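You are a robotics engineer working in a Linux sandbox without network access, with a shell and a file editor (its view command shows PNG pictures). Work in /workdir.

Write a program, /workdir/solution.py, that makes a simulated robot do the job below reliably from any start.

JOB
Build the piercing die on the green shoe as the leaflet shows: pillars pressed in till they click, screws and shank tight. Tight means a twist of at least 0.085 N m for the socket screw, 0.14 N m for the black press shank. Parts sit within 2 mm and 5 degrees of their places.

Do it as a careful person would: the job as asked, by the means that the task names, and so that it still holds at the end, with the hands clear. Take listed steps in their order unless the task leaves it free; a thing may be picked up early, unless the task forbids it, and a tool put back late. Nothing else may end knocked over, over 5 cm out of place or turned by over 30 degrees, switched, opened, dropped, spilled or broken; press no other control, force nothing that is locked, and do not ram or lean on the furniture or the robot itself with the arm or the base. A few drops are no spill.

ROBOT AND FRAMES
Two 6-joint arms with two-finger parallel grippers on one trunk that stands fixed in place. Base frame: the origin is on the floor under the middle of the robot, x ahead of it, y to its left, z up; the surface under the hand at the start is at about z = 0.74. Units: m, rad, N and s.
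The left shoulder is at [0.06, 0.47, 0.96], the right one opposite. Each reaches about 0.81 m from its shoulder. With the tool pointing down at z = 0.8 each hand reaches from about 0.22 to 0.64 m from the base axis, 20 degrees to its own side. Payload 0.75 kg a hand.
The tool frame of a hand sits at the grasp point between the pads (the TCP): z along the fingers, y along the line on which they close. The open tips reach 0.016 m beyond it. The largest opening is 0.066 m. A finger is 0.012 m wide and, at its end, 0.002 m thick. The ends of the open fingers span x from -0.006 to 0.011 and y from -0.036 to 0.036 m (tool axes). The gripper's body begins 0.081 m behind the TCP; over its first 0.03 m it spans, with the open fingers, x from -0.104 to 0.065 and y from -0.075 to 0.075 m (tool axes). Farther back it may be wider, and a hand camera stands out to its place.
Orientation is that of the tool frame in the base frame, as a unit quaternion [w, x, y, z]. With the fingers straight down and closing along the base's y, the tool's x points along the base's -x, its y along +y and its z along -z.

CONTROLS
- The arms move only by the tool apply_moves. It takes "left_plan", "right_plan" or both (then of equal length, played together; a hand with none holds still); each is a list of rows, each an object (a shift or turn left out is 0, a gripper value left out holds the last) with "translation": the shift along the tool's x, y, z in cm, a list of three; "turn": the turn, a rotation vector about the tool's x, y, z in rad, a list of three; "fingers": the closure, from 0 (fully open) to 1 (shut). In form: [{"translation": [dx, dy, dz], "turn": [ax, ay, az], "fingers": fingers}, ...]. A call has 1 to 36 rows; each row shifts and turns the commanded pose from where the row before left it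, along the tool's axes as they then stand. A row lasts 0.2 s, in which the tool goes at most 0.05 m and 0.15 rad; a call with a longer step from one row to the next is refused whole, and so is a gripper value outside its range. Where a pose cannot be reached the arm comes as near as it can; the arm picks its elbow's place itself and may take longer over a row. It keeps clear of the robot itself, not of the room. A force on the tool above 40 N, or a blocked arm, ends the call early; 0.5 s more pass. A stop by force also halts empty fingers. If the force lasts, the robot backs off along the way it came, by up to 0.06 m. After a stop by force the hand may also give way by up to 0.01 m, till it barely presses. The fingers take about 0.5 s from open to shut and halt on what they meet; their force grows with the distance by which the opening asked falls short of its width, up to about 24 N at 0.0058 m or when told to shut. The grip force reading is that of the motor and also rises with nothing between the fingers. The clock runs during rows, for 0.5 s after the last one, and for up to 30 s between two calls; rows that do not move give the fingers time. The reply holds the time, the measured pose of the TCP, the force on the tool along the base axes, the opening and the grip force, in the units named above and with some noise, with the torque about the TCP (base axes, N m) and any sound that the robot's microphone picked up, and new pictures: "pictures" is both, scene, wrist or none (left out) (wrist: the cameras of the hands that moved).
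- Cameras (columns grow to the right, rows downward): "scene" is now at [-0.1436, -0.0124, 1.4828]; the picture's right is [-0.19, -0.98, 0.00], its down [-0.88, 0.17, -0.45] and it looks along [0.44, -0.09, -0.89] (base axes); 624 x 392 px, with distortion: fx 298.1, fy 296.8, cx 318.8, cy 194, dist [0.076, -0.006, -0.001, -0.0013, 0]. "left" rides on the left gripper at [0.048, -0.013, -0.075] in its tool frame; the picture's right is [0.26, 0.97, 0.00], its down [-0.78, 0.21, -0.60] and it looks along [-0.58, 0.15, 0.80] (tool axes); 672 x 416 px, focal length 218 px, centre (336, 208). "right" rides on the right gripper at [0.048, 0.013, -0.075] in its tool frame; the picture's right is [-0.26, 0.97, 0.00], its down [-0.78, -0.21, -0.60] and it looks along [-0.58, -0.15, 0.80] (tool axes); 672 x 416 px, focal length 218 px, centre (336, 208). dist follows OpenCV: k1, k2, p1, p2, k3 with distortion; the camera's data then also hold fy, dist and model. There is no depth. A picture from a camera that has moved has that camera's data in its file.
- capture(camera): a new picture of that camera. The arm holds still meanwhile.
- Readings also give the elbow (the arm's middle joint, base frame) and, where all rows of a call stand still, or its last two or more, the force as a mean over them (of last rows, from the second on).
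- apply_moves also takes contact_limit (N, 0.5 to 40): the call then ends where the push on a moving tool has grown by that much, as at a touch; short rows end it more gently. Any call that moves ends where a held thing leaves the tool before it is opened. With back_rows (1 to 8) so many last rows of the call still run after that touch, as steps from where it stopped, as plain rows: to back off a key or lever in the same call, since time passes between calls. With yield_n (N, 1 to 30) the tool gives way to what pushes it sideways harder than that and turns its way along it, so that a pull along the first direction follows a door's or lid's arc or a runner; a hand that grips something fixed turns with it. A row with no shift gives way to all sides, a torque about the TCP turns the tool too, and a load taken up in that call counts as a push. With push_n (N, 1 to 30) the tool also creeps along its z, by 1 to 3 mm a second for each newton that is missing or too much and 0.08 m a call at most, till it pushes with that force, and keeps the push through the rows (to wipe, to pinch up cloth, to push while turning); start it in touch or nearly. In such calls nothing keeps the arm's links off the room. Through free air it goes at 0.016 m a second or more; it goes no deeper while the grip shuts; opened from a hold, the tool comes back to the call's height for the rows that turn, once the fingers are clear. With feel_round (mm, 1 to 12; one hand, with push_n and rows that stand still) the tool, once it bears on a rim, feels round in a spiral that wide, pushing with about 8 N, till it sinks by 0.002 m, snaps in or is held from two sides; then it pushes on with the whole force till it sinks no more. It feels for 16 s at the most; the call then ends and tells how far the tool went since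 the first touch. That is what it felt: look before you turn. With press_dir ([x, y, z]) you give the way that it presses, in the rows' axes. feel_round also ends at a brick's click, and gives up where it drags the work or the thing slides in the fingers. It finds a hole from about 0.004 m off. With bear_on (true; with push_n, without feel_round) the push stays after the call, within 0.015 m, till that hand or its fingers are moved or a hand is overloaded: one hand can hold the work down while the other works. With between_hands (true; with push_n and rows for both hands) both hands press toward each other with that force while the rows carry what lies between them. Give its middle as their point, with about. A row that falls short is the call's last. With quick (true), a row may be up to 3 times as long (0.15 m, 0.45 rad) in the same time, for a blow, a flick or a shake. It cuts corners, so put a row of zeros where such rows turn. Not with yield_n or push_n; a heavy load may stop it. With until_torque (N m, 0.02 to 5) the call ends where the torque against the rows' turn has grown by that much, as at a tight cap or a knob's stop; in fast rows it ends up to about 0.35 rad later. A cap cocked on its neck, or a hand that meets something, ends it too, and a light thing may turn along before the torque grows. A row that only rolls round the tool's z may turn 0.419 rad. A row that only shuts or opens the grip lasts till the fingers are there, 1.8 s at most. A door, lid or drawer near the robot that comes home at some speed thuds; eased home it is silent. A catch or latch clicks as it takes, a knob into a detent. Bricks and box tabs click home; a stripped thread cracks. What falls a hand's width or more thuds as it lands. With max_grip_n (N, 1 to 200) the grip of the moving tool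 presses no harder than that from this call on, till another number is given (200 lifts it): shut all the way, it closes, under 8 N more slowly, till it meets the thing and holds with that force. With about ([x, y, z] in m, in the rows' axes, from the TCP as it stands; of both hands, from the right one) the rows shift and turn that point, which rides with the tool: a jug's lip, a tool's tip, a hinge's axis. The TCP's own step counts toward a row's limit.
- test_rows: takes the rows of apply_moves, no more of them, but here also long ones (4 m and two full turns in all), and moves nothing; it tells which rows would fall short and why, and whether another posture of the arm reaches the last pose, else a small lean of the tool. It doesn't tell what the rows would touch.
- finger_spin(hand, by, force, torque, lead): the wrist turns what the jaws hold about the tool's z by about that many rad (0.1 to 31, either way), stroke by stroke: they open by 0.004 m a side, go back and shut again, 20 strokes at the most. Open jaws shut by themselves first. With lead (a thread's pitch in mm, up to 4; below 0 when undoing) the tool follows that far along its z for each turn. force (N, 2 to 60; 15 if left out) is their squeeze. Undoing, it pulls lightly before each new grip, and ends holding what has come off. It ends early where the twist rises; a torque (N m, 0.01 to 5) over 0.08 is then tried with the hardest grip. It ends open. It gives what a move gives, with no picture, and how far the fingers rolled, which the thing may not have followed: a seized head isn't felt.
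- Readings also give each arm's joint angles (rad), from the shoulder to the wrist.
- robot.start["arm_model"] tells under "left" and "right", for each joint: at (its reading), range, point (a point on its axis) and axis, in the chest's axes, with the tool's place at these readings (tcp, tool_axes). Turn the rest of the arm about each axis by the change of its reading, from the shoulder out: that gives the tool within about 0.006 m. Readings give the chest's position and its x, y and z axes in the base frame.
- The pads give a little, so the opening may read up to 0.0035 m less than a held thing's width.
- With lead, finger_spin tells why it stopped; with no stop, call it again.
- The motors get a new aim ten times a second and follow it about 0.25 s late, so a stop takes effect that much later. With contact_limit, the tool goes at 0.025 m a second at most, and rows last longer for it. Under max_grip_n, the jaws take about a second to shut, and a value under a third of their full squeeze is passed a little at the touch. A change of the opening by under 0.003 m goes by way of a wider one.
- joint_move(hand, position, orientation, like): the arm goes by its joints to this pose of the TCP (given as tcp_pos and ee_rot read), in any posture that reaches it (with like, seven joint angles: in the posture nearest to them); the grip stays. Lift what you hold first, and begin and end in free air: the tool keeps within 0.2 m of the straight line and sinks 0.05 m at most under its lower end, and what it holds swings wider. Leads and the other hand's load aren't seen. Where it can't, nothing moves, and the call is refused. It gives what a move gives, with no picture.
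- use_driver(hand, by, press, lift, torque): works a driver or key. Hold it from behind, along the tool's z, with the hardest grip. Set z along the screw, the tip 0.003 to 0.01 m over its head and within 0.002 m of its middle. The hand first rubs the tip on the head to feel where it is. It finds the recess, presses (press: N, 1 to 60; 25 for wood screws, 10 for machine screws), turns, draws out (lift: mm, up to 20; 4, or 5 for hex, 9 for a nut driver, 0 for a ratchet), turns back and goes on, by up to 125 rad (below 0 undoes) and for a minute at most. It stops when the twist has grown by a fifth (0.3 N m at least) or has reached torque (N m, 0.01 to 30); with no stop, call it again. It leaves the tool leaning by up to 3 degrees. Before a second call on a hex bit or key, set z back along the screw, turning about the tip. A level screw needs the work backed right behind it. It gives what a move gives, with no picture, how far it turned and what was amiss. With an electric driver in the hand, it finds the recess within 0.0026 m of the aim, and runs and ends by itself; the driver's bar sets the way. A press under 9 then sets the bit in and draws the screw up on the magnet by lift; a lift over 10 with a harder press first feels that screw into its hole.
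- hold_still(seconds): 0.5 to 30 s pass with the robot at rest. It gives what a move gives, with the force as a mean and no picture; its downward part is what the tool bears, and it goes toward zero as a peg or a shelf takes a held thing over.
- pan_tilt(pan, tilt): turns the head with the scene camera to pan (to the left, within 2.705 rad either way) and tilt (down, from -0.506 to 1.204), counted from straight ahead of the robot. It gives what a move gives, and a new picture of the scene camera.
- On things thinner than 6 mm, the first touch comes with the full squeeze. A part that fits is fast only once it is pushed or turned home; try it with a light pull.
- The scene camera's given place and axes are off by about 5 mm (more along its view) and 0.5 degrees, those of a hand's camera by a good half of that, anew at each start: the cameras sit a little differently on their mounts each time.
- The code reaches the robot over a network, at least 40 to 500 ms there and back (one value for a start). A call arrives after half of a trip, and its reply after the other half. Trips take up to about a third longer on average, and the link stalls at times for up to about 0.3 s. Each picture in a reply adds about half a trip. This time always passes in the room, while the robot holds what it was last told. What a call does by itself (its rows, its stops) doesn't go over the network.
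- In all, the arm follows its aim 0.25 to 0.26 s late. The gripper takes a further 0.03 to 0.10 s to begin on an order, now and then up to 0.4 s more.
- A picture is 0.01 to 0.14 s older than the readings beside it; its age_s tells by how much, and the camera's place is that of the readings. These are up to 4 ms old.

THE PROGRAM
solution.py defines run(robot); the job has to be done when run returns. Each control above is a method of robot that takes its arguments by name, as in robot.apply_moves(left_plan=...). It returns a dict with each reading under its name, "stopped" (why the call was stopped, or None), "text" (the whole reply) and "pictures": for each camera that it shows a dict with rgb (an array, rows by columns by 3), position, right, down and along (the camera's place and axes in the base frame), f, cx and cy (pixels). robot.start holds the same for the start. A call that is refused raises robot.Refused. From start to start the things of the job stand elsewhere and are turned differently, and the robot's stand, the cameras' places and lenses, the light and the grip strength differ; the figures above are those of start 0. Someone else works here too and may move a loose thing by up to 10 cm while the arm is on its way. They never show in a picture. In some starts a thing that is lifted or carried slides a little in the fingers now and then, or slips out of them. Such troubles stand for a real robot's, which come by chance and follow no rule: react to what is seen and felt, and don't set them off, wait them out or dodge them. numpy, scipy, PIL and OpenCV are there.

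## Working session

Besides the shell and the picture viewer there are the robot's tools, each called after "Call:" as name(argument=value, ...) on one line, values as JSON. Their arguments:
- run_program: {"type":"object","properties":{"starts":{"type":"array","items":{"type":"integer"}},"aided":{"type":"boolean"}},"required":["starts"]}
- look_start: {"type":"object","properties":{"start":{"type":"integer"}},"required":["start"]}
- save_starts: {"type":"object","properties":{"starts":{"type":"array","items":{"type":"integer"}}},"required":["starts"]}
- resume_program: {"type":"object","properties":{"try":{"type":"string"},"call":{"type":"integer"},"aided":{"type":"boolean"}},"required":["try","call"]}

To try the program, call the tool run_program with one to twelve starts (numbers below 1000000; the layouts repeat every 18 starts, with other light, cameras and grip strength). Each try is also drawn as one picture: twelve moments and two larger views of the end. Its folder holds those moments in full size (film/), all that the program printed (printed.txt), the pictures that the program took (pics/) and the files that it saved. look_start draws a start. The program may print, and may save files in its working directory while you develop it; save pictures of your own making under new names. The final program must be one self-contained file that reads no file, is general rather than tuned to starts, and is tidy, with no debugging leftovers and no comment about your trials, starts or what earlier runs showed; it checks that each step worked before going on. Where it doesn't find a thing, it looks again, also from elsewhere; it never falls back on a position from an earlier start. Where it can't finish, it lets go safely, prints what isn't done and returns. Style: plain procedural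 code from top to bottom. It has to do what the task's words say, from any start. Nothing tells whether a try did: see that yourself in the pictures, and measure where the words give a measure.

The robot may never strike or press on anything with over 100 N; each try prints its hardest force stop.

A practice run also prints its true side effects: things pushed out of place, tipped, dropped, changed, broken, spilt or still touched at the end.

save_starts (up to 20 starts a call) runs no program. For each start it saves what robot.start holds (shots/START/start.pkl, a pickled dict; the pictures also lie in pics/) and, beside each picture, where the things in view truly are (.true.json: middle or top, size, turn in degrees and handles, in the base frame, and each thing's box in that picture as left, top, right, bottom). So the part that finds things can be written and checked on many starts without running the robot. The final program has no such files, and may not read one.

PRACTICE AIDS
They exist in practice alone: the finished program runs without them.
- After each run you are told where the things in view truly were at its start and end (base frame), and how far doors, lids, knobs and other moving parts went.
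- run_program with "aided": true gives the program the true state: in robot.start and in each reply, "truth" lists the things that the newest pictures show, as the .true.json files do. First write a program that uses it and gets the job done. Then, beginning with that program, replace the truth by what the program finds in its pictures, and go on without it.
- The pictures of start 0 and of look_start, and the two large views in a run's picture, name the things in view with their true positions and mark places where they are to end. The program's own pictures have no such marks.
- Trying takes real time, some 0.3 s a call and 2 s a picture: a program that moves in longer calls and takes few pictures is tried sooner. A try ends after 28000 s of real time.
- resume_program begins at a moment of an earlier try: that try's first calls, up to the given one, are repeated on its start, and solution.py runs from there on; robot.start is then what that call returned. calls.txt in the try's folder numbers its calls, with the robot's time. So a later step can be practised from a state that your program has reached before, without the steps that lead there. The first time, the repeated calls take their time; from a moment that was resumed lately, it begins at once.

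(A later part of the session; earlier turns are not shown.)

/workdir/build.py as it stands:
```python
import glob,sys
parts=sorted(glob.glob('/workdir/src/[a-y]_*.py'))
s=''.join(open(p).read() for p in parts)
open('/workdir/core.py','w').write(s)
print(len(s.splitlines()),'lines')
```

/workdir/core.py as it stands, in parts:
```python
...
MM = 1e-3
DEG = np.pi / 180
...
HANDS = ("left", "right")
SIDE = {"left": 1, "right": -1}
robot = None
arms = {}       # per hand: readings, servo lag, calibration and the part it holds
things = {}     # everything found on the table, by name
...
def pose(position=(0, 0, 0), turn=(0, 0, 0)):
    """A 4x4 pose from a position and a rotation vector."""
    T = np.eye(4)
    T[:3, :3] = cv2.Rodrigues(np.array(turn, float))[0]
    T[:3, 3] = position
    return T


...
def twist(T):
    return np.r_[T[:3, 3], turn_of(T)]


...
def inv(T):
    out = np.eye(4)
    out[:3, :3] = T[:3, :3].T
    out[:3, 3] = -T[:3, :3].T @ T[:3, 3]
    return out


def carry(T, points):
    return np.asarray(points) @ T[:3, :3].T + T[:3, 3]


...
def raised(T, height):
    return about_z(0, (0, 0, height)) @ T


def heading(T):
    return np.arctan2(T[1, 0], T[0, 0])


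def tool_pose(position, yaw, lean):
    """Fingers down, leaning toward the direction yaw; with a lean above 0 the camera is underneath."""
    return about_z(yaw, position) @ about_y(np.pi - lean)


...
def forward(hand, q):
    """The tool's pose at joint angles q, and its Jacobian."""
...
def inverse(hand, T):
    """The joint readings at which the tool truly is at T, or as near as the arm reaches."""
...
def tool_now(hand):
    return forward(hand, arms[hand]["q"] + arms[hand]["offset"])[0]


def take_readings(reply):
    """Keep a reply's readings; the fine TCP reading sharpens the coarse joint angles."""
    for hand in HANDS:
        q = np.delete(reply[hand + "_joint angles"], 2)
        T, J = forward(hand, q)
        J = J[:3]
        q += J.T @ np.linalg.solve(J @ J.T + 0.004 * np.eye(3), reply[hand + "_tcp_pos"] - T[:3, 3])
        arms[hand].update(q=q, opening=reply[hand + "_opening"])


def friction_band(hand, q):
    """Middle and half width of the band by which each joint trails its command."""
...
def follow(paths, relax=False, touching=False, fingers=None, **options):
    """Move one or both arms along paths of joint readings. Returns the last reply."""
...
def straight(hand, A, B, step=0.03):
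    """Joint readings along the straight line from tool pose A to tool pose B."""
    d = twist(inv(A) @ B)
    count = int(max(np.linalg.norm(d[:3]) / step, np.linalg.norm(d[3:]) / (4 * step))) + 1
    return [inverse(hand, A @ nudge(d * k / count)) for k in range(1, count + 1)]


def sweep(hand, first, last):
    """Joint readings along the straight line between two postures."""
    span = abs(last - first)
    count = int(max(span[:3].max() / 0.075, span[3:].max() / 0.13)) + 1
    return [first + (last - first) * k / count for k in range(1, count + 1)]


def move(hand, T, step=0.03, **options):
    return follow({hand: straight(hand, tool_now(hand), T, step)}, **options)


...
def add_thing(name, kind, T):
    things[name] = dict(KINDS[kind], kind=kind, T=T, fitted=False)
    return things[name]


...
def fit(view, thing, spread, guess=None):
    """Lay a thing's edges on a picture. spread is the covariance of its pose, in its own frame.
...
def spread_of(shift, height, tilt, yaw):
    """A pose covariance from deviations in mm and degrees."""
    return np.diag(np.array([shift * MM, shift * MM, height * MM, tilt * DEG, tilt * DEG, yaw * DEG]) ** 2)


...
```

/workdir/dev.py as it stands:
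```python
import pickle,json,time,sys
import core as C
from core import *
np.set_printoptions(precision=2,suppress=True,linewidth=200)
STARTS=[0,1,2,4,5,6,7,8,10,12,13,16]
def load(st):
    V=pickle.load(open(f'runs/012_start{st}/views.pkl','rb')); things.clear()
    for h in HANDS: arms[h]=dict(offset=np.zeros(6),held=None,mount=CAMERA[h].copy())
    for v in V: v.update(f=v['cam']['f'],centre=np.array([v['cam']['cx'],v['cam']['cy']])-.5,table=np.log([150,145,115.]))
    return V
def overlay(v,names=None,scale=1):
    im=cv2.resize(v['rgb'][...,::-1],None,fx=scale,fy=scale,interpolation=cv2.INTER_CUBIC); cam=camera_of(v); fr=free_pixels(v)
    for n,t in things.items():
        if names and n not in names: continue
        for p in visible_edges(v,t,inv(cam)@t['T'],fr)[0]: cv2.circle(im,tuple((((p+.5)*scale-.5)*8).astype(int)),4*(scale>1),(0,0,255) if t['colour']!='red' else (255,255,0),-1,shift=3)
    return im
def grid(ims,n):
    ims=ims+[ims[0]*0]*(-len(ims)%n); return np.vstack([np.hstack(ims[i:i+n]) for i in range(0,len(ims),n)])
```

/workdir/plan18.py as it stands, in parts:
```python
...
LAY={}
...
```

View /workdir/v/a.png

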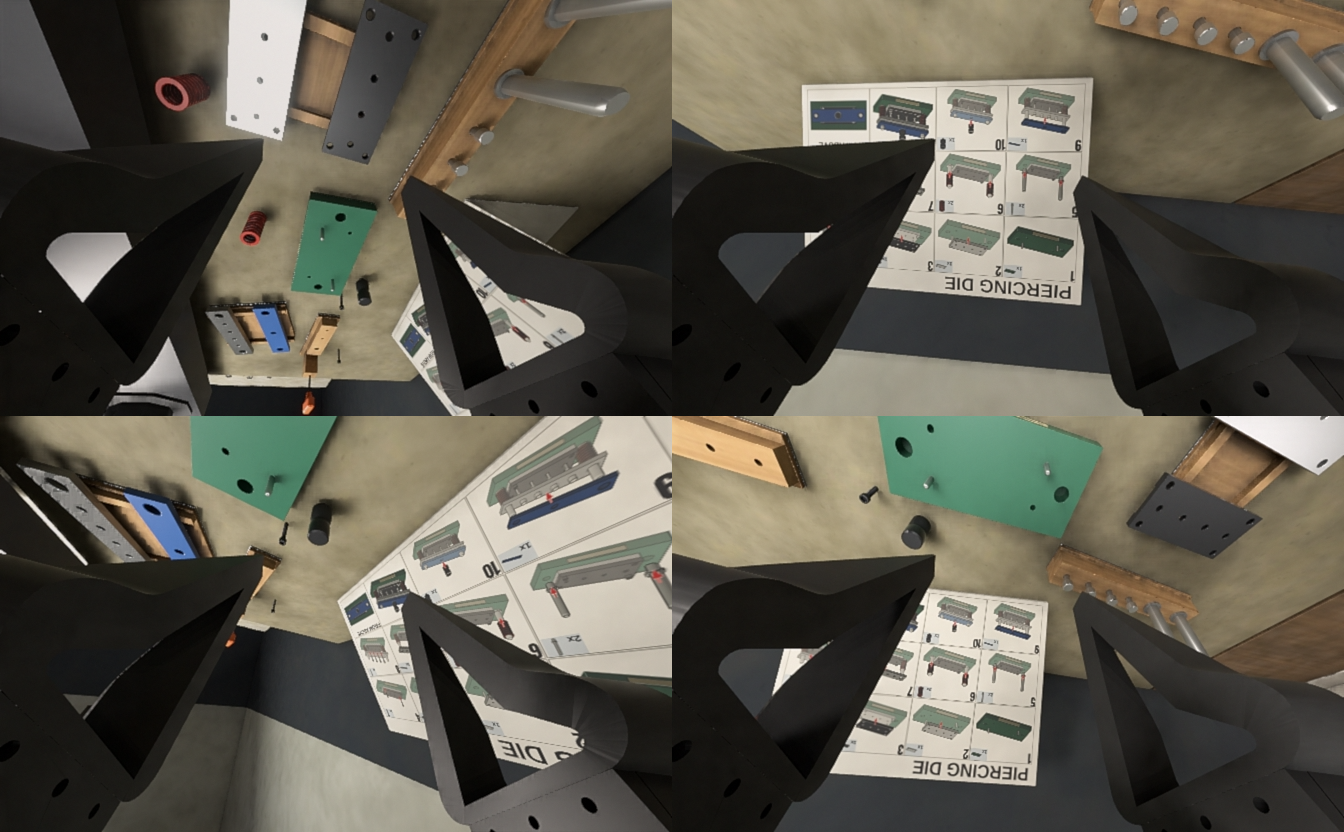

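```bash
cd /workdir && python - <<'E'
import re
s=open('src/b_arm.py').read()
s=s.replace('''        arms[hand].update(q=q, opening=reply[hand + "_opening"])
''','''        arms[hand].update(q=q, opening=reply[hand + "_opening"])
        if arms[hand]["held"]:
            things[arms[hand]["held"]]["T"] = tool_now(hand) @ arms[hand]["grip"]
''')
open('src/b_arm.py','w').write(s)
E
cat > src/f_hands.py <<'E'


# ---------------------------------------------------------------- fine moves and looks

def view_in(reply, hand):
    picture = reply["pictures"][hand]
    return dict(hand=hand, q=arms[hand]["q"].copy(), opening=arms[hand]["opening"], rgb=picture["rgb"], f=picture["f"],
                centre=np.array([picture["cx"], picture["cy"]]) - 0.5, table=np.log([150, 145, 115.0]))


def stay(hand, rows=1, **options):
    return follow({hand: [arms[hand]["q"]] * rows}, touching=True, **options)


def look(hand):
    return view_in(stay(hand, pictures="wrist"), hand)


def settle(hand, T, tolerance=1.2 * MM, tries=3):
    """Take out what the joints' friction has left of the way to T."""
    for _ in range(tries):
        error = twist(inv(tool_now(hand)) @ T)
        if np.linalg.norm(error[:3]) < tolerance and np.linalg.norm(error[3:]) < 0.012:
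            break
        follow({hand: [inverse(hand, T)]}, relax=True)


def wrist_step(hand, point, shift, yaw=0.0):
    """Joint readings that shift a point of the tool sideways and turn it about the vertical, by the wrist alone."""
    T, J = forward(hand, arms[hand]["q"] + arms[hand]["offset"])
    slide = J[:3, 3:] + np.cross(J[3:, 3:].T, point - T[:3, 3]).T
    A = np.vstack([slide[:2], 0.06 * J[5, 3:]])
    step = np.linalg.solve(A.T @ A + 0.008 ** 2 * np.eye(3), A.T @ np.r_[shift[:2], 0.06 * yaw])
    return arms[hand]["q"] + np.r_[0, 0, 0, step]
E
python build.py
cat > xl.py <<'E'
"""experiment helpers"""
import sys,pickle,time,os; sys.path.insert(0,'/workdir')
import core as C
from core import *
from plan18 import LAY
np.set_printoptions(precision=2,suppress=True,linewidth=200)
class Wrap:
    def __init__(s,r,n=0): s.r=r; s.n=n; s.start=r.start; s.Refused=r.Refused
    def __getattr__(s,k):
        f=getattr(s.r,k)
        def g(**kw):
            r=f(**kw); s.n+=1; s.last=r
            extra=[l for l in r['text'].split('\n') if not l.startswith(('left','right','time_s','chest','head pan')) and l.strip() and 'picture' not in l[:12]]
            if extra or r.get('stopped'): print('   #',s.n,k,r.get('stopped'),extra)
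            return r
        return g
def begin(robot,st):
    C.robot=Wrap(robot); sys.stdout=open('out.txt','w',buffering=1)
    a,t=pickle.load(open(f'/workdir/v/calb{st}.pkl','rb')); arms.update(a)
    for n in t: add_thing(n,n,t[n]['T'])
    park={h:tool_pose((.25,.48*SIDE[h],1.03),0,0) for h in HANDS}
    for h in sorted(HANDS,key=lambda h:-SIDE[h]*robot.start[h+'_tcp_pos'][1]):
        r=C.robot.joint_move(hand=h,position=park[h][:3,3].tolist(),orientation=[0,0,1,0],like=np.insert(inverse(h,park[h])+arms[h]['offset'],2,0).tolist())
    take_readings(r)
    for h in HANDS: arms[h]['lag']=inverse(h,park[h])+arms[h]['offset']-arms[h]['q']
def save(tag):
    pickle.dump((arms,things,C.robot.n),open(f'state_{tag}.pkl','wb')); print('== state',tag,'call',C.robot.n)
def resume(robot,tr,tag):
    sys.stdout=open('out.txt','w',buffering=1)
    a,t,n=pickle.load(open(f'/workdir/runs/{tr}/state_{tag}.pkl','rb')); arms.update(a); things.update(t); C.robot=Wrap(robot,n)
def six(d): return np.r_[d[:3]*1e3,d[3:]/DEG]
def snap(hand):
    v=look(hand); pickle.dump((v,arms,things),open(f'view_{C.robot.n}.pkl','wb')); v['n']=C.robot.n; return v
def refit(v,name,sp):
    r=fit(v,things[name],sp); print('   fit',v['n'],name,'%.2f'%r['score'],r['count'],six(twist(inv(things[name]['T'])@r['T'])))
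    if r['score']>.4:
        things[name]['T']=r['T']; a=arms[v['hand']]
        if a['held']==name: a['grip']=inv(tool_now(v['hand']))@r['T']
    return r
def goto(hand,T,z=.95):
    A=tool_now(hand); A2=raised(A,max(0,z-A[2,3])); T2=raised(T,max(0,z-T[2,3]))
    p=straight(hand,A,A2); p+=sweep(hand,p[-1],inverse(hand,T2))+straight(hand,T2,T)
    follow({hand:p},relax=True); settle(hand,T)
def park(hand): goto(hand,tool_pose((.25,.48*SIDE[hand],1.03),0,0))
def grip(hand,name,**kw):
    r=stay(hand,4,fingers=0,**kw); arms[hand]['held']=name; arms[hand]['grip']=inv(tool_now(hand))@things[name]['T']
    print('   grip',name,r[hand+'_opening'],r[hand+'_gripper_force'])
def release(hand,w):
    arms[hand]['held']=None; stay(hand,4,fingers=w)
def ft(hand): return np.array(C.robot.last[hand+'_ft_force'])
def seed(st):
    d=things['shoe']['T'][:2,3]-[t for t in LAY[st] if 'shoe' in t['name']][0]['centre'][:2] if any('shoe' in t['name'] for t in LAY[st]) else np.zeros(2)
    for k in ('screw','pillar','spring','punch','shank'):
        for i,t in enumerate([t for t in LAY[st] if t['name'].endswith(k)]): add_thing(f'{k} {i}',k,pose((*(t['centre'][:2]+d),t['foot_top_z'][0])))
E
cat > solution.py <<'E'
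import sys; sys.path.insert(0,'/workdir')
from xl import *
def run(robot):
    begin(robot,7); seed(7); h='left'; n='die plate'
    G=lambda: things[n]['T']@tool_pose((0,0,.002+.016+.001),0,10*DEG)
    goto(h,raised(G(),.05)); v=snap(h); refit(v,n,spread_of(3,1,.5,1))
    move(h,G(),relax=True); settle(h,G()); v=snap(h); refit(v,n,spread_of(1,1,.5,1))
    print('err',six(twist(inv(G())@tool_now(h))),ft(h))
    grip(h,n); v=snap(h); refit(v,n,spread_of(2,1,1,2))
    T=raised(tool_now(h),.05); move(h,T); print('lift',six(twist(inv(T)@tool_now(h))),ft(h),arms[h]['lag']*1e3); v=snap(h); refit(v,n,spread_of(1,1,2,1))
    seat=lambda z,d=(0,0): raised(things['shoe']['T']@pose((*d,.02)),z)@inv(arms[h]['grip'])
    goto(h,seat(.032),.87)
    v=snap(h); refit(v,n,spread_of(1,1,1,1)); refit(v,'shoe',spread_of(2,1,.3,.5))
    save('a')
    rel=lambda: six(twist(inv(things['shoe']['T']@pose((0,0,.02)))@things[n]['T']))
    for d in [(0,0),(0,1),(1,0),(0,-2),(-2,0),(0,3)]:
        d=np.array(d)*MM
        move(h,seat(.028,d),relax=True); settle(h,seat(.028,d),.7*MM); print(d*1e3,'hover',rel())
        move(h,seat(.018,d),step=.003,touching=True); print('   down',rel(),ft(h))
        v=snap(h); refit(v,n,spread_of(1,1,1,1)); refit(v,'shoe',spread_of(1,1,.3,.5)); print('   seen',rel())
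E
```

```text
600 lines
```

Call:
run_program(starts=[7])

```text
start 7: the program crashed; ended at 0 s after 0 calls; force stops 0; side effects: none; picture: runs/013_start7/film.png
truly, at the start (base frame, m): bright die plate middle [0.286, 0.296, 0.765], turned -94.0 degrees; black stripper plate middle [0.385, 0.289, 0.765], turned -94.0 degrees; red die spring middle [0.215, 0.253, 0.763], turned 137.0 degrees; red die spring middle [0.282, 0.091, 0.763], turned -173.0 degrees; piercing punch middle [0.5, 0.286, 0.777], turned -97.0 degrees; piercing punch middle [0.496, 0.25, 0.777], turned -97.0 degrees; piercing punch middle [0.492, 0.214, 0.777], turned -97.0 degrees; piercing punch middle [0.488, 0.178, 0.777], turned -97.0 degrees; grey punch plate middle [0.246, -0.229, 0.765], turned -75.0 degrees; blue pressure plate middle [0.333, -0.205, 0.765], turned -75.0 degrees; guide pillar middle [0.512, 0.385, 0.819], turned -97.0 degrees; socket screw middle [0.515, -0.337, 0.757], turned -26.0 degrees; guide pillar middle [0.506, 0.33, 0.819], turned -97.0 degrees; socket screw middle [0.455, -0.078, 0.757], turned -104.0 degrees; black press shank middle [0.483, -0.025, 0.765], turned 31.0 degrees; green die shoe middle [0.399, 0.05, 0.762], turned -90.0 degrees
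truly, at the end (base frame, m): bright die plate middle [0.286, 0.296, 0.765], turned -94.0 degrees; black stripper plate middle [0.385, 0.289, 0.765], turned -94.0 degrees; red die spring middle [0.215, 0.253, 0.763], turned 137.0 degrees; red die spring middle [0.282, 0.091, 0.763], turned -173.0 degrees; piercing punch middle [0.5, 0.286, 0.777], turned -97.0 degrees; piercing punch middle [0.496, 0.25, 0.777], turned -97.0 degrees; piercing punch middle [0.492, 0.214, 0.777], turned -97.0 degrees; piercing punch middle [0.488, 0.178, 0.777], turned -97.0 degrees; grey punch plate middle [0.246, -0.229, 0.765], turned -75.0 degrees; blue pressure plate middle [0.333, -0.205, 0.765], turned -75.0 degrees; guide pillar middle [0.512, 0.385, 0.819], turned -97.0 degrees; socket screw middle [0.515, -0.337, 0.757], turned -26.0 degrees; guide pillar middle [0.506, 0.33, 0.819], turned -97.0 degrees; socket screw middle [0.455, -0.078, 0.757], turned -104.0 degrees; black press shank middle [0.483, -0.025, 0.765], turned 31.0 degrees; green die shoe middle [0.399, 0.05, 0.762], turned -90.0 degrees
Traceback (most recent call last):
  File "solution.py", line 2, in <module>
    from xl import *
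  File "/workdir/xl.py", line 5, in <module>
    from plan18 import LAY
  File "/workdir/plan18.py", line 6, in <module>
    for t in json.load(open(f'shots/{s}/pics/000_{c}.true.json'))['things']:
                       ~~~~^^^^^^^^^^^^^^^^^^^^^^^^^^^^^^^^^^^^^
FileNotFoundError: [Errno 2] No such file or directory: 'shots/0/pics/000_scene.true.json'
```

```bash
cd /workdir; cat runs/013_start7/out.txt
```

```text
cat: runs/013_start7/out.txt: No such file or directory
```

```bash
cd /workdir && sed -i "s#f'shots/#f'/workdir/shots/#" plan18.py
```

```text
(no output)
```

Call:
run_program(starts=[7])

```text
start 7: the program ran to its end; ended at 65 s after 45 calls; force stops 0; side effects: pd die is still touched; picture: runs/014_start7/film.png
truly, at the start (base frame, m): bright die plate middle [0.286, 0.296, 0.765], turned -94.0 degrees; black stripper plate middle [0.385, 0.289, 0.765], turned -94.0 degrees; red die spring middle [0.215, 0.253, 0.763], turned 137.0 degrees; red die spring middle [0.282, 0.091, 0.763], turned -173.0 degrees; piercing punch middle [0.5, 0.286, 0.777], turned -97.0 degrees; piercing punch middle [0.496, 0.25, 0.777], turned -97.0 degrees; piercing punch middle [0.492, 0.214, 0.777], turned -97.0 degrees; piercing punch middle [0.488, 0.178, 0.777], turned -97.0 degrees; grey punch plate middle [0.246, -0.229, 0.765], turned -75.0 degrees; blue pressure plate middle [0.333, -0.205, 0.765], turned -75.0 degrees; guide pillar middle [0.512, 0.385, 0.819], turned -97.0 degrees; socket screw middle [0.515, -0.337, 0.757], turned -26.0 degrees; guide pillar middle [0.506, 0.33, 0.819], turned -97.0 degrees; socket screw middle [0.455, -0.078, 0.757], turned -104.0 degrees; black press shank middle [0.483, -0.025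, 0.765], turned 31.0 degrees; green die shoe middle [0.399, 0.05, 0.762], turned -90.0 degrees
truly, at the end (base frame, m): bright die plate middle [0.403, 0.046, 0.789], turned -90.0 degrees; black stripper plate middle [0.385, 0.289, 0.765], turned -94.0 degrees; red die spring middle [0.215, 0.253, 0.763], turned 137.0 degrees; red die spring middle [0.282, 0.091, 0.763], turned -173.0 degrees; piercing punch middle [0.5, 0.286, 0.777], turned -97.0 degrees; piercing punch middle [0.496, 0.25, 0.777], turned -97.0 degrees; piercing punch middle [0.492, 0.214, 0.777], turned -97.0 degrees; piercing punch middle [0.488, 0.178, 0.777], turned -97.0 degrees; grey punch plate middle [0.246, -0.229, 0.765], turned -75.0 degrees; blue pressure plate middle [0.333, -0.205, 0.765], turned -75.0 degrees; guide pillar middle [0.512, 0.385, 0.819], turned -97.0 degrees; socket screw middle [0.515, -0.337, 0.757], turned -26.0 degrees; guide pillar middle [0.506, 0.33, 0.819], turned -97.0 degrees; socket screw middle [0.455, -0.078, 0.757], turned -104.0 degrees; black press shank middle [0.483, -0.025, 0.765], turned 31.0 degrees; green die shoe middle [0.399, 0.05, 0.762], turned -90.0 degrees
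```

```bash
cd /workdir; cat runs/014_start7/out.txt
```

```text
   fit 4 die plate 0.92 225 [ 0.01 -0.   -0.52 -0.12 -0.06 -0.06]
   fit 6 die plate 0.88 318 [ 0.04  0.   -0.19 -0.01 -0.16 -0.19]
err [-1.12  0.15 -0.4   0.01  0.11 -0.14] [-2.6  0.3 -0.6]
   grip die plate 0.0556 33.4
   fit 8 die plate 0.88 297 [-0.18 -0.2   0.02  0.07  0.02  0.07]
lift [ 2.57 -0.97  4.78  0.51  0.49 -0.35] [ -0.6   0.4 -15.1] [ -0.97 -37.58 -12.38  -1.62   4.14   1.89]
   fit 10 die plate 0.86 297 [ 0.27  0.01 -0.12  0.66 -0.3  -0.08]
   fit 13 die plate 0.84 297 [-0.11 -0.07 -0.05 -0.37  0.1  -0.1 ]
   fit 13 shoe 0.79 40 [ 1.11 -0.56  0.43 -0.02 -0.05  0.05]
== state a call 13
[0. 0.] hover [-0.26  0.17 28.18  0.04  0.04  0.03]
   down [-0.97 -0.6  18.99  0.13  0.04 -0.4 ] [-5.9  6.7 -1.3]
   fit 18 die plate 0.87 297 [ 0.02  0.08  0.07  0.38 -0.23  0.08]
   fit 18 shoe 0.90 120 [ 0.54 -0.06  0.1  -0.01  0.08 -0.02]
   seen [-1.55 -0.48 18.47  0.51 -0.25 -0.3 ]
[0. 1.] hover [ 0.21  1.42 27.64  0.18 -0.03 -0.05]
   down [ 1.46  2.91 22.55  0.65 -0.27 -0.28] [ 0.5 -0.7  1.7]
   fit 22 die plate 0.86 296 [ 0.02 -0.07 -0.06 -0.27 -0.03 -0.04]
   fit 22 shoe 0.84 38 [-0.01  0.09 -0.05 -0.   -0.04 -0.34]
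   seen [ 1.5   2.84 22.35  0.4  -0.28  0.03]
[1. 0.] hover [ 0.35  0.23 28.55  0.02  0.11 -0.1 ]
   down [ 1.54  0.48 22.43  0.14 -0.13 -0.21] [-3.   4.   2.5]
   fit 28 die plate 0.85 296 [-0.   -0.01  0.02 -0.24 -0.17  0.  ]
   fit 28 shoe 0.88 113 [ 0.33 -0.67 -1.26 -0.06 -0.18 -0.05]
   seen [ 1.36  1.07 23.8  -0.11 -0.17 -0.08]
[ 0. -2.] hover [-0.1  -1.92 27.34  0.07 -0.07 -0.21]
   down [ 1.24 -0.58 23.67  0.43 -0.41  0.  ] [ 3.6 -2.1  5.8]
   fit 33 die plate 0.86 297 [-0.04  0.04  0.02  0.31  0.38  0.04]
   fit 33 shoe 0.87 113 [ 0.05 -0.24 -1.34 -0.03 -0.16 -0.01]
   seen [ 1.38 -0.32 25.12  0.79  0.11  0.05]
[-2.  0.] hover [-1.72  0.69 30.52  0.    0.15 -0.17]
   down [-0.68  1.23 23.41  0.23 -0.3  -0.01] [ 2.3 -2.   3.2]
   fit 39 die plate 0.86 297 [-0.02 -0.01 -0.02  0.02  0.13 -0.01]
   fit 39 shoe 0.91 115 [ 0.7  -0.17  0.37 -0.08 -0.23 -0.02]
   seen [-1.35  1.35 22.75  0.36  0.14  0.04]
[0. 3.] hover [ 1.16  3.15 28.64 -0.   -0.19 -0.07]
   down [ 2.53  4.87 24.66  0.59 -0.65 -0.18] [-0.6  2.1  6. ]
   fit 45 die plate 0.84 296 [-0.11 -0.01 -0.04 -0.26  0.79  0.04]
   fit 45 shoe 0.91 38 [ 0.18 -0.    0.26 -0.01 -0.05 -0.11]
   seen [ 2.25  4.8  24.38  0.44  0.31  0.03]
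```

```bash
cd /workdir && cat > show.py <<'E'
import sys,pickle
from dev import *
# show.py run cols scale crop(x0,y0,x1,y1|-) overlay(0/1) n...
run=sys.argv[1]; cols=int(sys.argv[2]); sc=float(sys.argv[3]); cr=sys.argv[4]; ov=int(sys.argv[5]); ims=[]
for n in sys.argv[6:]:
    v,a,t=pickle.load(open(f'runs/{run}/view_{n}.pkl','rb')); arms.update(a); things.clear(); things.update(t)
    im=overlay(v,None if ov else ['-'],sc)
    if cr!='-':
        x0,y0,x1,y1=[int(int(x)*sc) for x in cr.split(',')]; im=im[y0:y1,x0:x1].copy()
    cv2.putText(im,n,(4,16),0,.6,(0,255,255),2); ims.append(im)
cv2.imwrite('v/a.png',grid(ims,cols))
E
python show.py 014_start7 2 1 - 0 8 13 18 22
```

```text
(no output)
```

View /workdir/v/a.png

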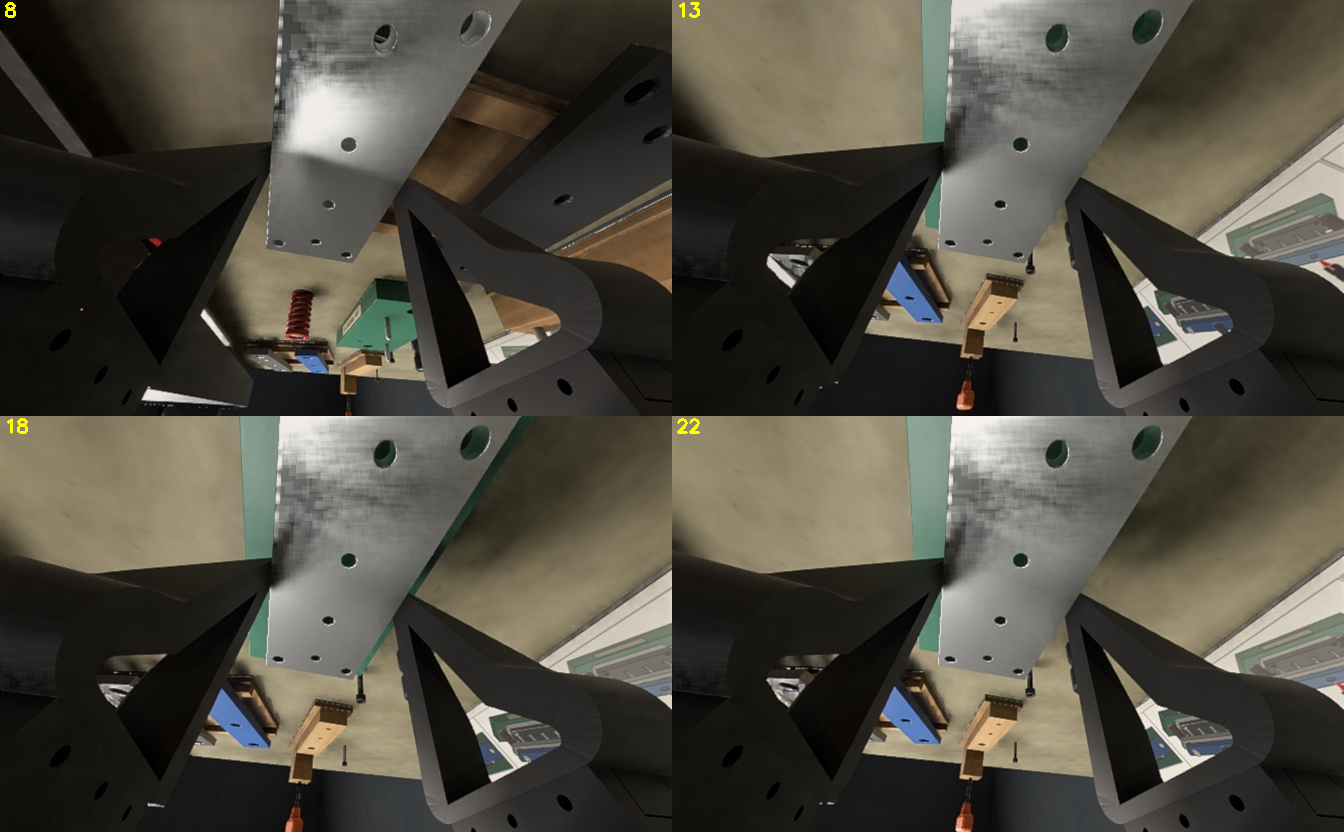

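```bash
cd /workdir && cat >> xl.py <<'E'
def trim(h,point_local,target,yaw=None,tol=.3*MM,tries=5,name=None):
    """wrist-only; point in held part frame"""
    for k in range(tries+1):
        T=things[arms[h]['held']]['T']; p=carry(T,point_local); d=np.array(target[:2])-p[:2]
        dy=0 if yaw is None else (yaw-heading(T)+np.pi)%(2*np.pi)-np.pi
        if np.hypot(*d)<tol and abs(dy)*.06<tol or k==tries: break
        follow({h:[wrist_step(h,p,d,dy)]},touching=True)
    print('   trim',k,d*1e3,'%.2f'%(dy/DEG))
def dip(h,depth,rows=3,**kw):
    r=np.hypot(*(tool_now(h)[:2,3]-SHOULDER[h][:2])); q=arms[h]['q'].copy()
    return follow({h:[q+np.array([0,depth/r*(k+1)/rows,0,0,0,0]) for k in range(rows)]},touching=True,**kw)
E
cat > solution.py <<'E'
import sys; sys.path.insert(0,'/workdir')
from xl import *
def run(robot):
    resume(robot,'014_start7','a'); h='left'; n='die plate'
    seat=lambda z,d=(0,0): raised(things['shoe']['T']@pose((*d,.02)),z)@inv(arms[h]['grip'])
    rel=lambda: six(twist(inv(things['shoe']['T']@pose((0,0,.02)))@things[n]['T']))
    for d,z in [((0,.06),.05),((0,-.06),.05),((.05,-.06),.05),((.10,0),.06),((0,-.05),.035)]:
        move(h,seat(z,d)); v=snap(h); refit(v,n,spread_of(1,1,1,1)); refit(v,'shoe',spread_of(2,1,.3,.5))
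    save('b')
    for d in [(0,0),(0,.7),(.7,0),(0,-.7),(-.7,0),(0,1.4),(1.4,0),(0,-1.4),(-1.4,0)]:
        d=np.array(d)*MM
        move(h,seat(.036,d)); move(h,seat(.0265,d),step=.004); print(d*1e3,'hover',rel())
        S=things['shoe']['T']; out=things[n]['T'][:2,3]-SHOULDER[h][:2]; out/=np.linalg.norm(out)
        gap=max(0,rel()[2]*MM-.024)
        trim(h,(0,0,0),carry(S,(*d,0))[:2]+.31*gap*out,heading(S))
        dip(h,gap+.005); print('   down',rel(),ft(h))
    for d in [(2,0),(0,-2),(-2.5,2.5)]:
        d=np.array(d)*MM
        move(h,seat(.036,d)); move(h,seat(.0265,d),step=.004); print(d*1e3,'hover',rel())
        down=tool_now(h)[:3,:3].T@[0,0,-1]
        r=stay(h,3,push_n=8,feel_round=4,press_dir=down.tolist()); print('   felt',rel(),ft(h),r['time_s'])
        v=snap(h); refit(v,n,spread_of(1,1,1,1))
        arms[h]['lag']=friction_band(h,arms[h]['q'])[0]
        move(h,raised(tool_now(h),.045-rel()[2]*MM),step=.005,touching=True); print('   up',rel())
    move(h,seat(.04,(0,-.05))); v=snap(h); refit(v,n,spread_of(1,1,1,1)); refit(v,'shoe',spread_of(2,1,.3,.5))
E
```

```text
(no output)
```

Call:
resume_program(try="014_start7", call=13)

```text
start 7: the program ran to its end; ended at 156 s after 99 calls; force stops 2, the hardest at 40 N; side effects: pd die is still touched; picture: runs/015_start7/film.png
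truly, at the start (base frame, m): bright die plate middle [0.286, 0.296, 0.765], turned -94.0 degrees; black stripper plate middle [0.385, 0.289, 0.765], turned -94.0 degrees; red die spring middle [0.215, 0.253, 0.763], turned 137.0 degrees; red die spring middle [0.282, 0.091, 0.763], turned -173.0 degrees; piercing punch middle [0.5, 0.286, 0.777], turned -97.0 degrees; piercing punch middle [0.496, 0.25, 0.777], turned -97.0 degrees; piercing punch middle [0.492, 0.214, 0.777], turned -97.0 degrees; piercing punch middle [0.488, 0.178, 0.777], turned -97.0 degrees; grey punch plate middle [0.246, -0.229, 0.765], turned -75.0 degrees; blue pressure plate middle [0.333, -0.205, 0.765], turned -75.0 degrees; guide pillar middle [0.512, 0.385, 0.819], turned -97.0 degrees; socket screw middle [0.515, -0.337, 0.757], turned -26.0 degrees; guide pillar middle [0.506, 0.33, 0.819], turned -97.0 degrees; socket screw middle [0.455, -0.078, 0.757], turned -104.0 degrees; black press shank middle [0.483, -0.025, 0.765], turned 31.0 degrees; green die shoe middle [0.399, 0.05, 0.762], turned -90.0 degrees
truly, at the end (base frame, m): bright die plate middle [0.342, 0.053, 0.795], turned -90.0 degrees; black stripper plate middle [0.385, 0.289, 0.765], turned -94.0 degrees; red die spring middle [0.215, 0.253, 0.763], turned 137.0 degrees; red die spring middle [0.282, 0.091, 0.763], turned -173.0 degrees; piercing punch middle [0.5, 0.286, 0.777], turned -97.0 degrees; piercing punch middle [0.496, 0.25, 0.777], turned -97.0 degrees; piercing punch middle [0.492, 0.214, 0.777], turned -97.0 degrees; grey punch plate middle [0.246, -0.229, 0.765], turned -75.0 degrees; blue pressure plate middle [0.333, -0.205, 0.765], turned -75.0 degrees; guide pillar middle [0.512, 0.385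, 0.819], turned -97.0 degrees; socket screw middle [0.515, -0.337, 0.757], turned -26.0 degrees; guide pillar middle [0.506, 0.33, 0.819], turned -97.0 degrees; black press shank middle [0.483, -0.025, 0.765], turned 31.0 degrees; green die shoe middle [0.398, 0.059, 0.762], turned -84.0 degrees; plate rest middle [0.335, 0.292, 0.75], turned -94.0 degrees; plate rest middle [0.29, -0.217, 0.75], turned -75.0 degrees
```

```bash
cd /workdir; cat runs/015*/out.txt
```

```text
   fit 15 die plate 0.83 297 [ 0.51  0.05  0.22  0.37 -0.15  0.04]
   fit 15 shoe 0.97 38 [-0.19 -0.52  0.04 -0.    0.01  0.  ]
   # 16 apply_moves stopped in row 3 (left hand): the force on the tool passed its limit at 40 N (the readings are from after the stop); the commanded pose is now the measured one ['stops so far: 1, the hardest at 40 N', 'stopped in row 3 (left hand): the force on the tool passed its limit at 40 N (the readings are from after the stop); the commanded pose is now the measured one']
   # 17 apply_moves None ['stops so far: 1, the hardest at 40 N']
   fit 17 die plate 0.40 287 [-0.1  -0.44 -2.26  0.18 -0.97 -1.83]
   fit 17 shoe 0.62 88 [ 0.16  0.1   0.27 -0.04  0.01  0.12]
   # 18 apply_moves None ['stops so far: 1, the hardest at 40 N']
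   # 19 apply_moves None ['stops so far: 1, the hardest at 40 N']
   fit 19 die plate 0.37 293 [-0.2  -0.57 -1.91 -0.04 -1.61 -1.64]
   fit 19 shoe 0.27 55 [ 0.41 -4.59 -0.95 -0.04  0.   -0.05]
   # 20 apply_moves None ['stops so far: 1, the hardest at 40 N']
   # 21 apply_moves None ['stops so far: 1, the hardest at 40 N']
   fit 21 die plate 0.39 299 [ 0.83  0.09  0.74 -0.11 -1.04 -2.23]
   fit 21 shoe 0.00 0 [0. 0. 0. 0. 0. 0.]
   # 22 apply_moves stopped in row 2 (left hand): the force on the tool passed its limit at 40 N (the readings are from after the stop); the commanded pose is now the measured one ['stops so far: 2, the hardest at 40 N', 'stopped in row 2 (left hand): the force on the tool passed its limit at 40 N (the readings are from after the stop); the commanded pose is now the measured one']
   # 23 apply_moves None ['stops so far: 2, the hardest at 40 N']
   fit 23 die plate 0.21 297 [-0.22 -0.76  0.96  0.21 -0.76  0.79]
   fit 23 shoe 0.49 77 [-0.   -3.89 -0.21 -0.01 -0.01 -0.02]
== state b call 23
   # 24 apply_moves None ['stops so far: 2, the hardest at 40 N']
   # 25 apply_moves None ['stops so far: 2, the hardest at 40 N']
[0. 0.] hover [  0.98 -10.19  19.14  -1.07   0.97  -1.26]
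   # 26 apply_moves None ['stops so far: 2, the hardest at 40 N']
   # 27 apply_moves None ['stops so far: 2, the hardest at 40 N']
   # 28 apply_moves None ['stops so far: 2, the hardest at 40 N']
   # 29 apply_moves None ['stops so far: 2, the hardest at 40 N']
   # 30 apply_moves None ['stops so far: 2, the hardest at 40 N']
   trim 5 [2.02 1.32] 0.42
   # 31 apply_moves None ['stops so far: 2, the hardest at 40 N']
   down [ 0.4  -1.4  11.08  1.01  0.9  -0.35] [-14.8  11.9   3.6]
   # 32 apply_moves None ['stops so far: 2, the hardest at 40 N']
   # 33 apply_moves None ['stops so far: 2, the hardest at 40 N']
[0.  0.7] hover [-2.17 -1.31 16.66 -0.71  0.72 -0.24]
   # 34 apply_moves None ['stops so far: 2, the hardest at 40 N']
   # 35 apply_moves None ['stops so far: 2, the hardest at 40 N']
   # 36 apply_moves None ['stops so far: 2, the hardest at 40 N']
   # 37 apply_moves None ['stops so far: 2, the hardest at 40 N']
   # 38 apply_moves None ['stops so far: 2, the hardest at 40 N']
   trim 5 [1.   0.75] 0.73
   # 39 apply_moves None ['stops so far: 2, the hardest at 40 N']
   down [ 0.98 -0.3  17.63  0.35  0.38 -0.76] [-14.6  10.1  -0.5]
   # 40 apply_moves None ['stops so far: 2, the hardest at 40 N']
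   # 41 apply_moves None ['stops so far: 2, the hardest at 40 N']
[0.7 0. ] hover [-1.75 -0.84 19.88 -0.55  0.68 -0.1 ]
   # 42 apply_moves None ['stops so far: 2, the hardest at 40 N']
   # 43 apply_moves None ['stops so far: 2, the hardest at 40 N']
   # 44 apply_moves None ['stops so far: 2, the hardest at 40 N']
   # 45 apply_moves None ['stops so far: 2, the hardest at 40 N']
   # 46 apply_moves None ['stops so far: 2, the hardest at 40 N']
   trim 5 [ 1.08 -0.55] 0.06
   # 47 apply_moves None ['stops so far: 2, the hardest at 40 N']
   down [ 0.27 -0.95 21.   -0.09  0.21 -0.33] [-4.6  0.1 -1.1]
   # 48 apply_moves None ['stops so far: 2, the hardest at 40 N']
   # 49 apply_moves None ['stops so far: 2, the hardest at 40 N']
[ 0.  -0.7] hover [-3.67 -0.89 21.2  -0.5   0.81 -0.08]
   # 50 apply_moves None ['stops so far: 2, the hardest at 40 N']
   # 51 apply_moves None ['stops so far: 2, the hardest at 40 N']
   # 52 apply_moves None ['stops so far: 2, the hardest at 40 N']
   # 53 apply_moves None ['stops so far: 2, the hardest at 40 N']
   # 54 apply_moves None ['stops so far: 2, the hardest at 40 N']
   trim 5 [ 0.51 -0.26] -0.04
   # 55 apply_moves None ['stops so far: 2, the hardest at 40 N']
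   down [ 0.44 -0.84 20.65 -0.1  -0.56  0.05] [ 2.9 -7.7 -4.6]
   # 56 apply_moves None ['stops so far: 2, the hardest at 40 N']
   # 57 apply_moves None ['stops so far: 2, the hardest at 40 N']
[-0.7  0. ] hover [-3.55 -0.8  24.93 -0.22  0.51 -0.06]
   # 58 apply_moves None ['stops so far: 2, the hardest at 40 N']
   # 59 apply_moves None ['stops so far: 2, the hardest at 40 N']
   # 60 apply_moves None ['stops so far: 2, the hardest at 40 N']
   # 61 apply_moves None ['stops so far: 2, the hardest at 40 N']
   # 62 apply_moves None ['stops so far: 2, the hardest at 40 N']
   trim 5 [0.59 0.95] 0.19
   # 63 apply_moves None ['stops so far: 2, the hardest at 40 N']
   down [ 0.98 -0.24 26.84  0.55 -0.42 -0.18] [ 4.5 -9.9 -3.6]
   # 64 apply_moves None ['stops so far: 2, the hardest at 40 N']
   # 65 apply_moves None ['stops so far: 2, the hardest at 40 N']
[0.  1.4] hover [ 0.13  9.56 45.27  1.42 -1.37  0.62]
   # 66 apply_moves None ['stops so far: 2, the hardest at 40 N']
   # 67 apply_moves None ['stops so far: 2, the hardest at 40 N']
   # 68 apply_moves None ['stops so far: 2, the hardest at 40 N']
   # 69 apply_moves None ['stops so far: 2, the hardest at 40 N']
   # 70 apply_moves None ['stops so far: 2, the hardest at 40 N']
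   trim 5 [-1.56 -0.91] -0.15
   # 71 apply_moves None ['stops so far: 2, the hardest at 40 N']
   down [-0.62  5.41 32.   -0.65 -1.44  0.21] [-11.9  11.7  -4. ]
   # 72 apply_moves None ['stops so far: 2, the hardest at 40 N']
   # 73 apply_moves None ['stops so far: 2, the hardest at 40 N']
[1.4 0. ] hover [ 2.14  2.76 36.26  0.98 -0.73  0.01]
   # 74 apply_moves None ['stops so far: 2, the hardest at 40 N']
   # 75 apply_moves None ['stops so far: 2, the hardest at 40 N']
   # 76 apply_moves None ['stops so far: 2, the hardest at 40 N']
   # 77 apply_moves None ['stops so far: 2, the hardest at 40 N']
   # 78 apply_moves None ['stops so far: 2, the hardest at 40 N']
   trim 5 [ 0.34 -0.65] 0.16
   # 79 apply_moves None ['stops so far: 2, the hardest at 40 N']
   down [ 1.27 -0.57 26.33 -0.16 -0.37 -0.47] [-11.    9.8  -3.7]
   # 80 apply_moves None ['stops so far: 2, the hardest at 40 N']
   # 81 apply_moves None ['stops so far: 2, the hardest at 40 N']
[ 0.  -1.4] hover [ 0.97  1.76 33.25  0.71 -0.58  0.28]
   # 82 apply_moves None ['stops so far: 2, the hardest at 40 N']
   # 83 apply_moves None ['stops so far: 2, the hardest at 40 N']
   # 84 apply_moves None ['stops so far: 2, the hardest at 40 N']
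   # 85 apply_moves None ['stops so far: 2, the hardest at 40 N']
   # 86 apply_moves None ['stops so far: 2, the hardest at 40 N']
   trim 5 [-0.62 -0.26] -0.20
   # 87 apply_moves None ['stops so far: 2, the hardest at 40 N']
   down [-0.12 -1.92 22.95 -0.29 -0.12  0.08] [ 1.6 -2.7 -1.4]
   # 88 apply_moves None ['stops so far: 2, the hardest at 40 N']
   # 89 apply_moves None ['stops so far: 2, the hardest at 40 N']
[-1.4  0. ] hover [-1.43  2.46 31.46  0.56 -0.1   0.02]
   # 90 apply_moves None ['stops so far: 2, the hardest at 40 N']
   # 91 apply_moves None ['stops so far: 2, the hardest at 40 N']
   # 92 apply_moves None ['stops so far: 2, the hardest at 40 N']
   # 93 apply_moves None ['stops so far: 2, the hardest at 40 N']
   # 94 apply_moves None ['stops so far: 2, the hardest at 40 N']
   trim 5 [ 0.11 -0.77] -0.20
   # 95 apply_moves None ['stops so far: 2, the hardest at 40 N']
   down [ 0.22  1.2  28.58  0.33 -0.62 -0.09] [-2.8  2.8  1.8]
   # 96 apply_moves None ['stops so far: 2, the hardest at 40 N']
   # 97 apply_moves None ['stops so far: 2, the hardest at 40 N']
[2. 0.] hover [ 2.19  2.59 29.93  0.56 -0.42  0.19]
   # 98 apply_moves stopped in row 3 (left hand): it sank and bears again, or is held from two sides; the commanded pose is now the measured one ['the left tool went since the first touch: [0.0008, -0.0003, -0.0125]', 'stops so far: 2, the hardest at 40 N', 'stopped in row 3 (left hand): it sank and bears again, or is held from two sides; the commanded pose is now the measured one']
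   felt [ 5.14  4.81 13.1   0.84 -1.02  0.36] [ 5.8 -5.9  3.6] 112.4
   # 99 apply_moves None ['stops so far: 2, the hardest at 40 N']
   fit 99 die plate 0.42 290 [ 1.38 -0.32 -1.12  0.07 -2.48 -1.16]
   # 100 apply_moves None ['stops so far: 2, the hardest at 40 N']
   up [ 2.48 -0.39 30.16 -0.17 -2.05 -0.9 ]
   # 101 apply_moves None ['stops so far: 2, the hardest at 40 N']
   # 102 apply_moves None ['stops so far: 2, the hardest at 40 N']
[ 0. -2.] hover [-1.97 -5.08 18.99 -0.7   0.72 -0.18]
   # 103 apply_moves None ['the left tool went since the first touch: [0.0022, 0.0043, -0.0006]', 'stops so far: 2, the hardest at 40 N']
   felt [-4.71 -1.    9.67  0.02 -0.38 -1.26] [-0.7  2.2  9.2] 135.6
   # 104 apply_moves None ['stops so far: 2, the hardest at 40 N']
   fit 104 die plate 0.35 288 [ 0.65  0.31 -0.84 -0.43  0.48  1.41]
   # 105 apply_moves None ['stops so far: 2, the hardest at 40 N']
   up [-12.69  -6.52  13.49  -1.01   0.97  -2.71]
   # 106 apply_moves None ['stops so far: 2, the hardest at 40 N']
   # 107 apply_moves None ['stops so far: 2, the hardest at 40 N']
[-2.5  2.5] hover [-7.78 -1.93  5.87 -1.12  1.38 -0.85]
   # 108 apply_moves stopped in row 3 (left hand): it sank and bears again, or is held from two sides; the commanded pose is now the measured one ['the left tool went since the first touch: [0.0, -0.0001, -0.0033]', 'stops so far: 2, the hardest at 40 N', 'stopped in row 3 (left hand): it sank and bears again, or is held from two sides; the commanded pose is now the measured one']
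   felt [-7.86 -1.99  2.74 -1.56  1.71 -1.02] [ 8.6 -8.5  4. ] 151.0
   # 109 apply_moves None ['stops so far: 2, the hardest at 40 N']
   fit 109 die plate 0.87 298 [0.13 0.41 3.12 0.03 0.87 1.75]
   # 110 apply_moves None ['stops so far: 2, the hardest at 40 N']
   up [-11.94  -5.21  31.48  -2.17   3.78   0.52]
   # 111 apply_moves None ['stops so far: 2, the hardest at 40 N']
   # 112 apply_moves None ['stops so far: 2, the hardest at 40 N']
   fit 112 die plate 0.87 298 [ 0.88 -0.12  0.08 -1.05 -5.31 -0.04]
   fit 112 shoe 0.28 109 [ 1.38  3.2   1.2   0.03 -0.06  0.01]
```

```bash
cd /workdir && python show.py 015_start7 2 1 - 1 15 17 19 21; head -24 runs/015_start7/calls.txt | tail -12; python -c "
from dev import *
for n in (15,17,19,21,23):
    v,a,t=pickle.load(open(f'runs/015_start7/view_{n}.pkl','rb')); arms.update(a); print(n,tool_now('left')[:3,3]*1e3,t['die plate']['T'][:3,3]*1e3,a['left']['lag']*1e3)
"
```

```text
13 24.9 s apply_moves
14 26.1 s apply_moves
15 27.1 s apply_moves
16 28.5 s apply_moves
17 29.3 s apply_moves
18 31.1 s apply_moves
19 31.9 s apply_moves
20 33.5 s apply_moves
21 34.3 s apply_moves
22 35.6 s apply_moves
23 36.5 s apply_moves
24 38.0 s apply_moves
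15 [462.83  53.7  830.71] [462.37  54.74 810.96] [ -2.32 -15.6   -5.87   2.18  -2.95  -2.8 ]
17 [435.05  60.56 797.37] [433.87  61.92 777.91] [  3.18 -42.3    0.13   0.76  -4.84   0.  ]
19 [342.99   3.97 815.97] [342.06   4.88 796.47] [  2.48 -57.78  -0.56  -2.45  -7.54   1.8 ]
21 [401.51 -44.35 827.2 ] [400.62 -43.57 807.7 ] [ -1.83 -24.23   0.11  -2.28  -2.37  -2.77]
23 [392.62 -29.21 793.36] [391.16 -27.66 773.94] [ -0.16 -55.12  15.5   -0.09 -12.75   0.  ]
```

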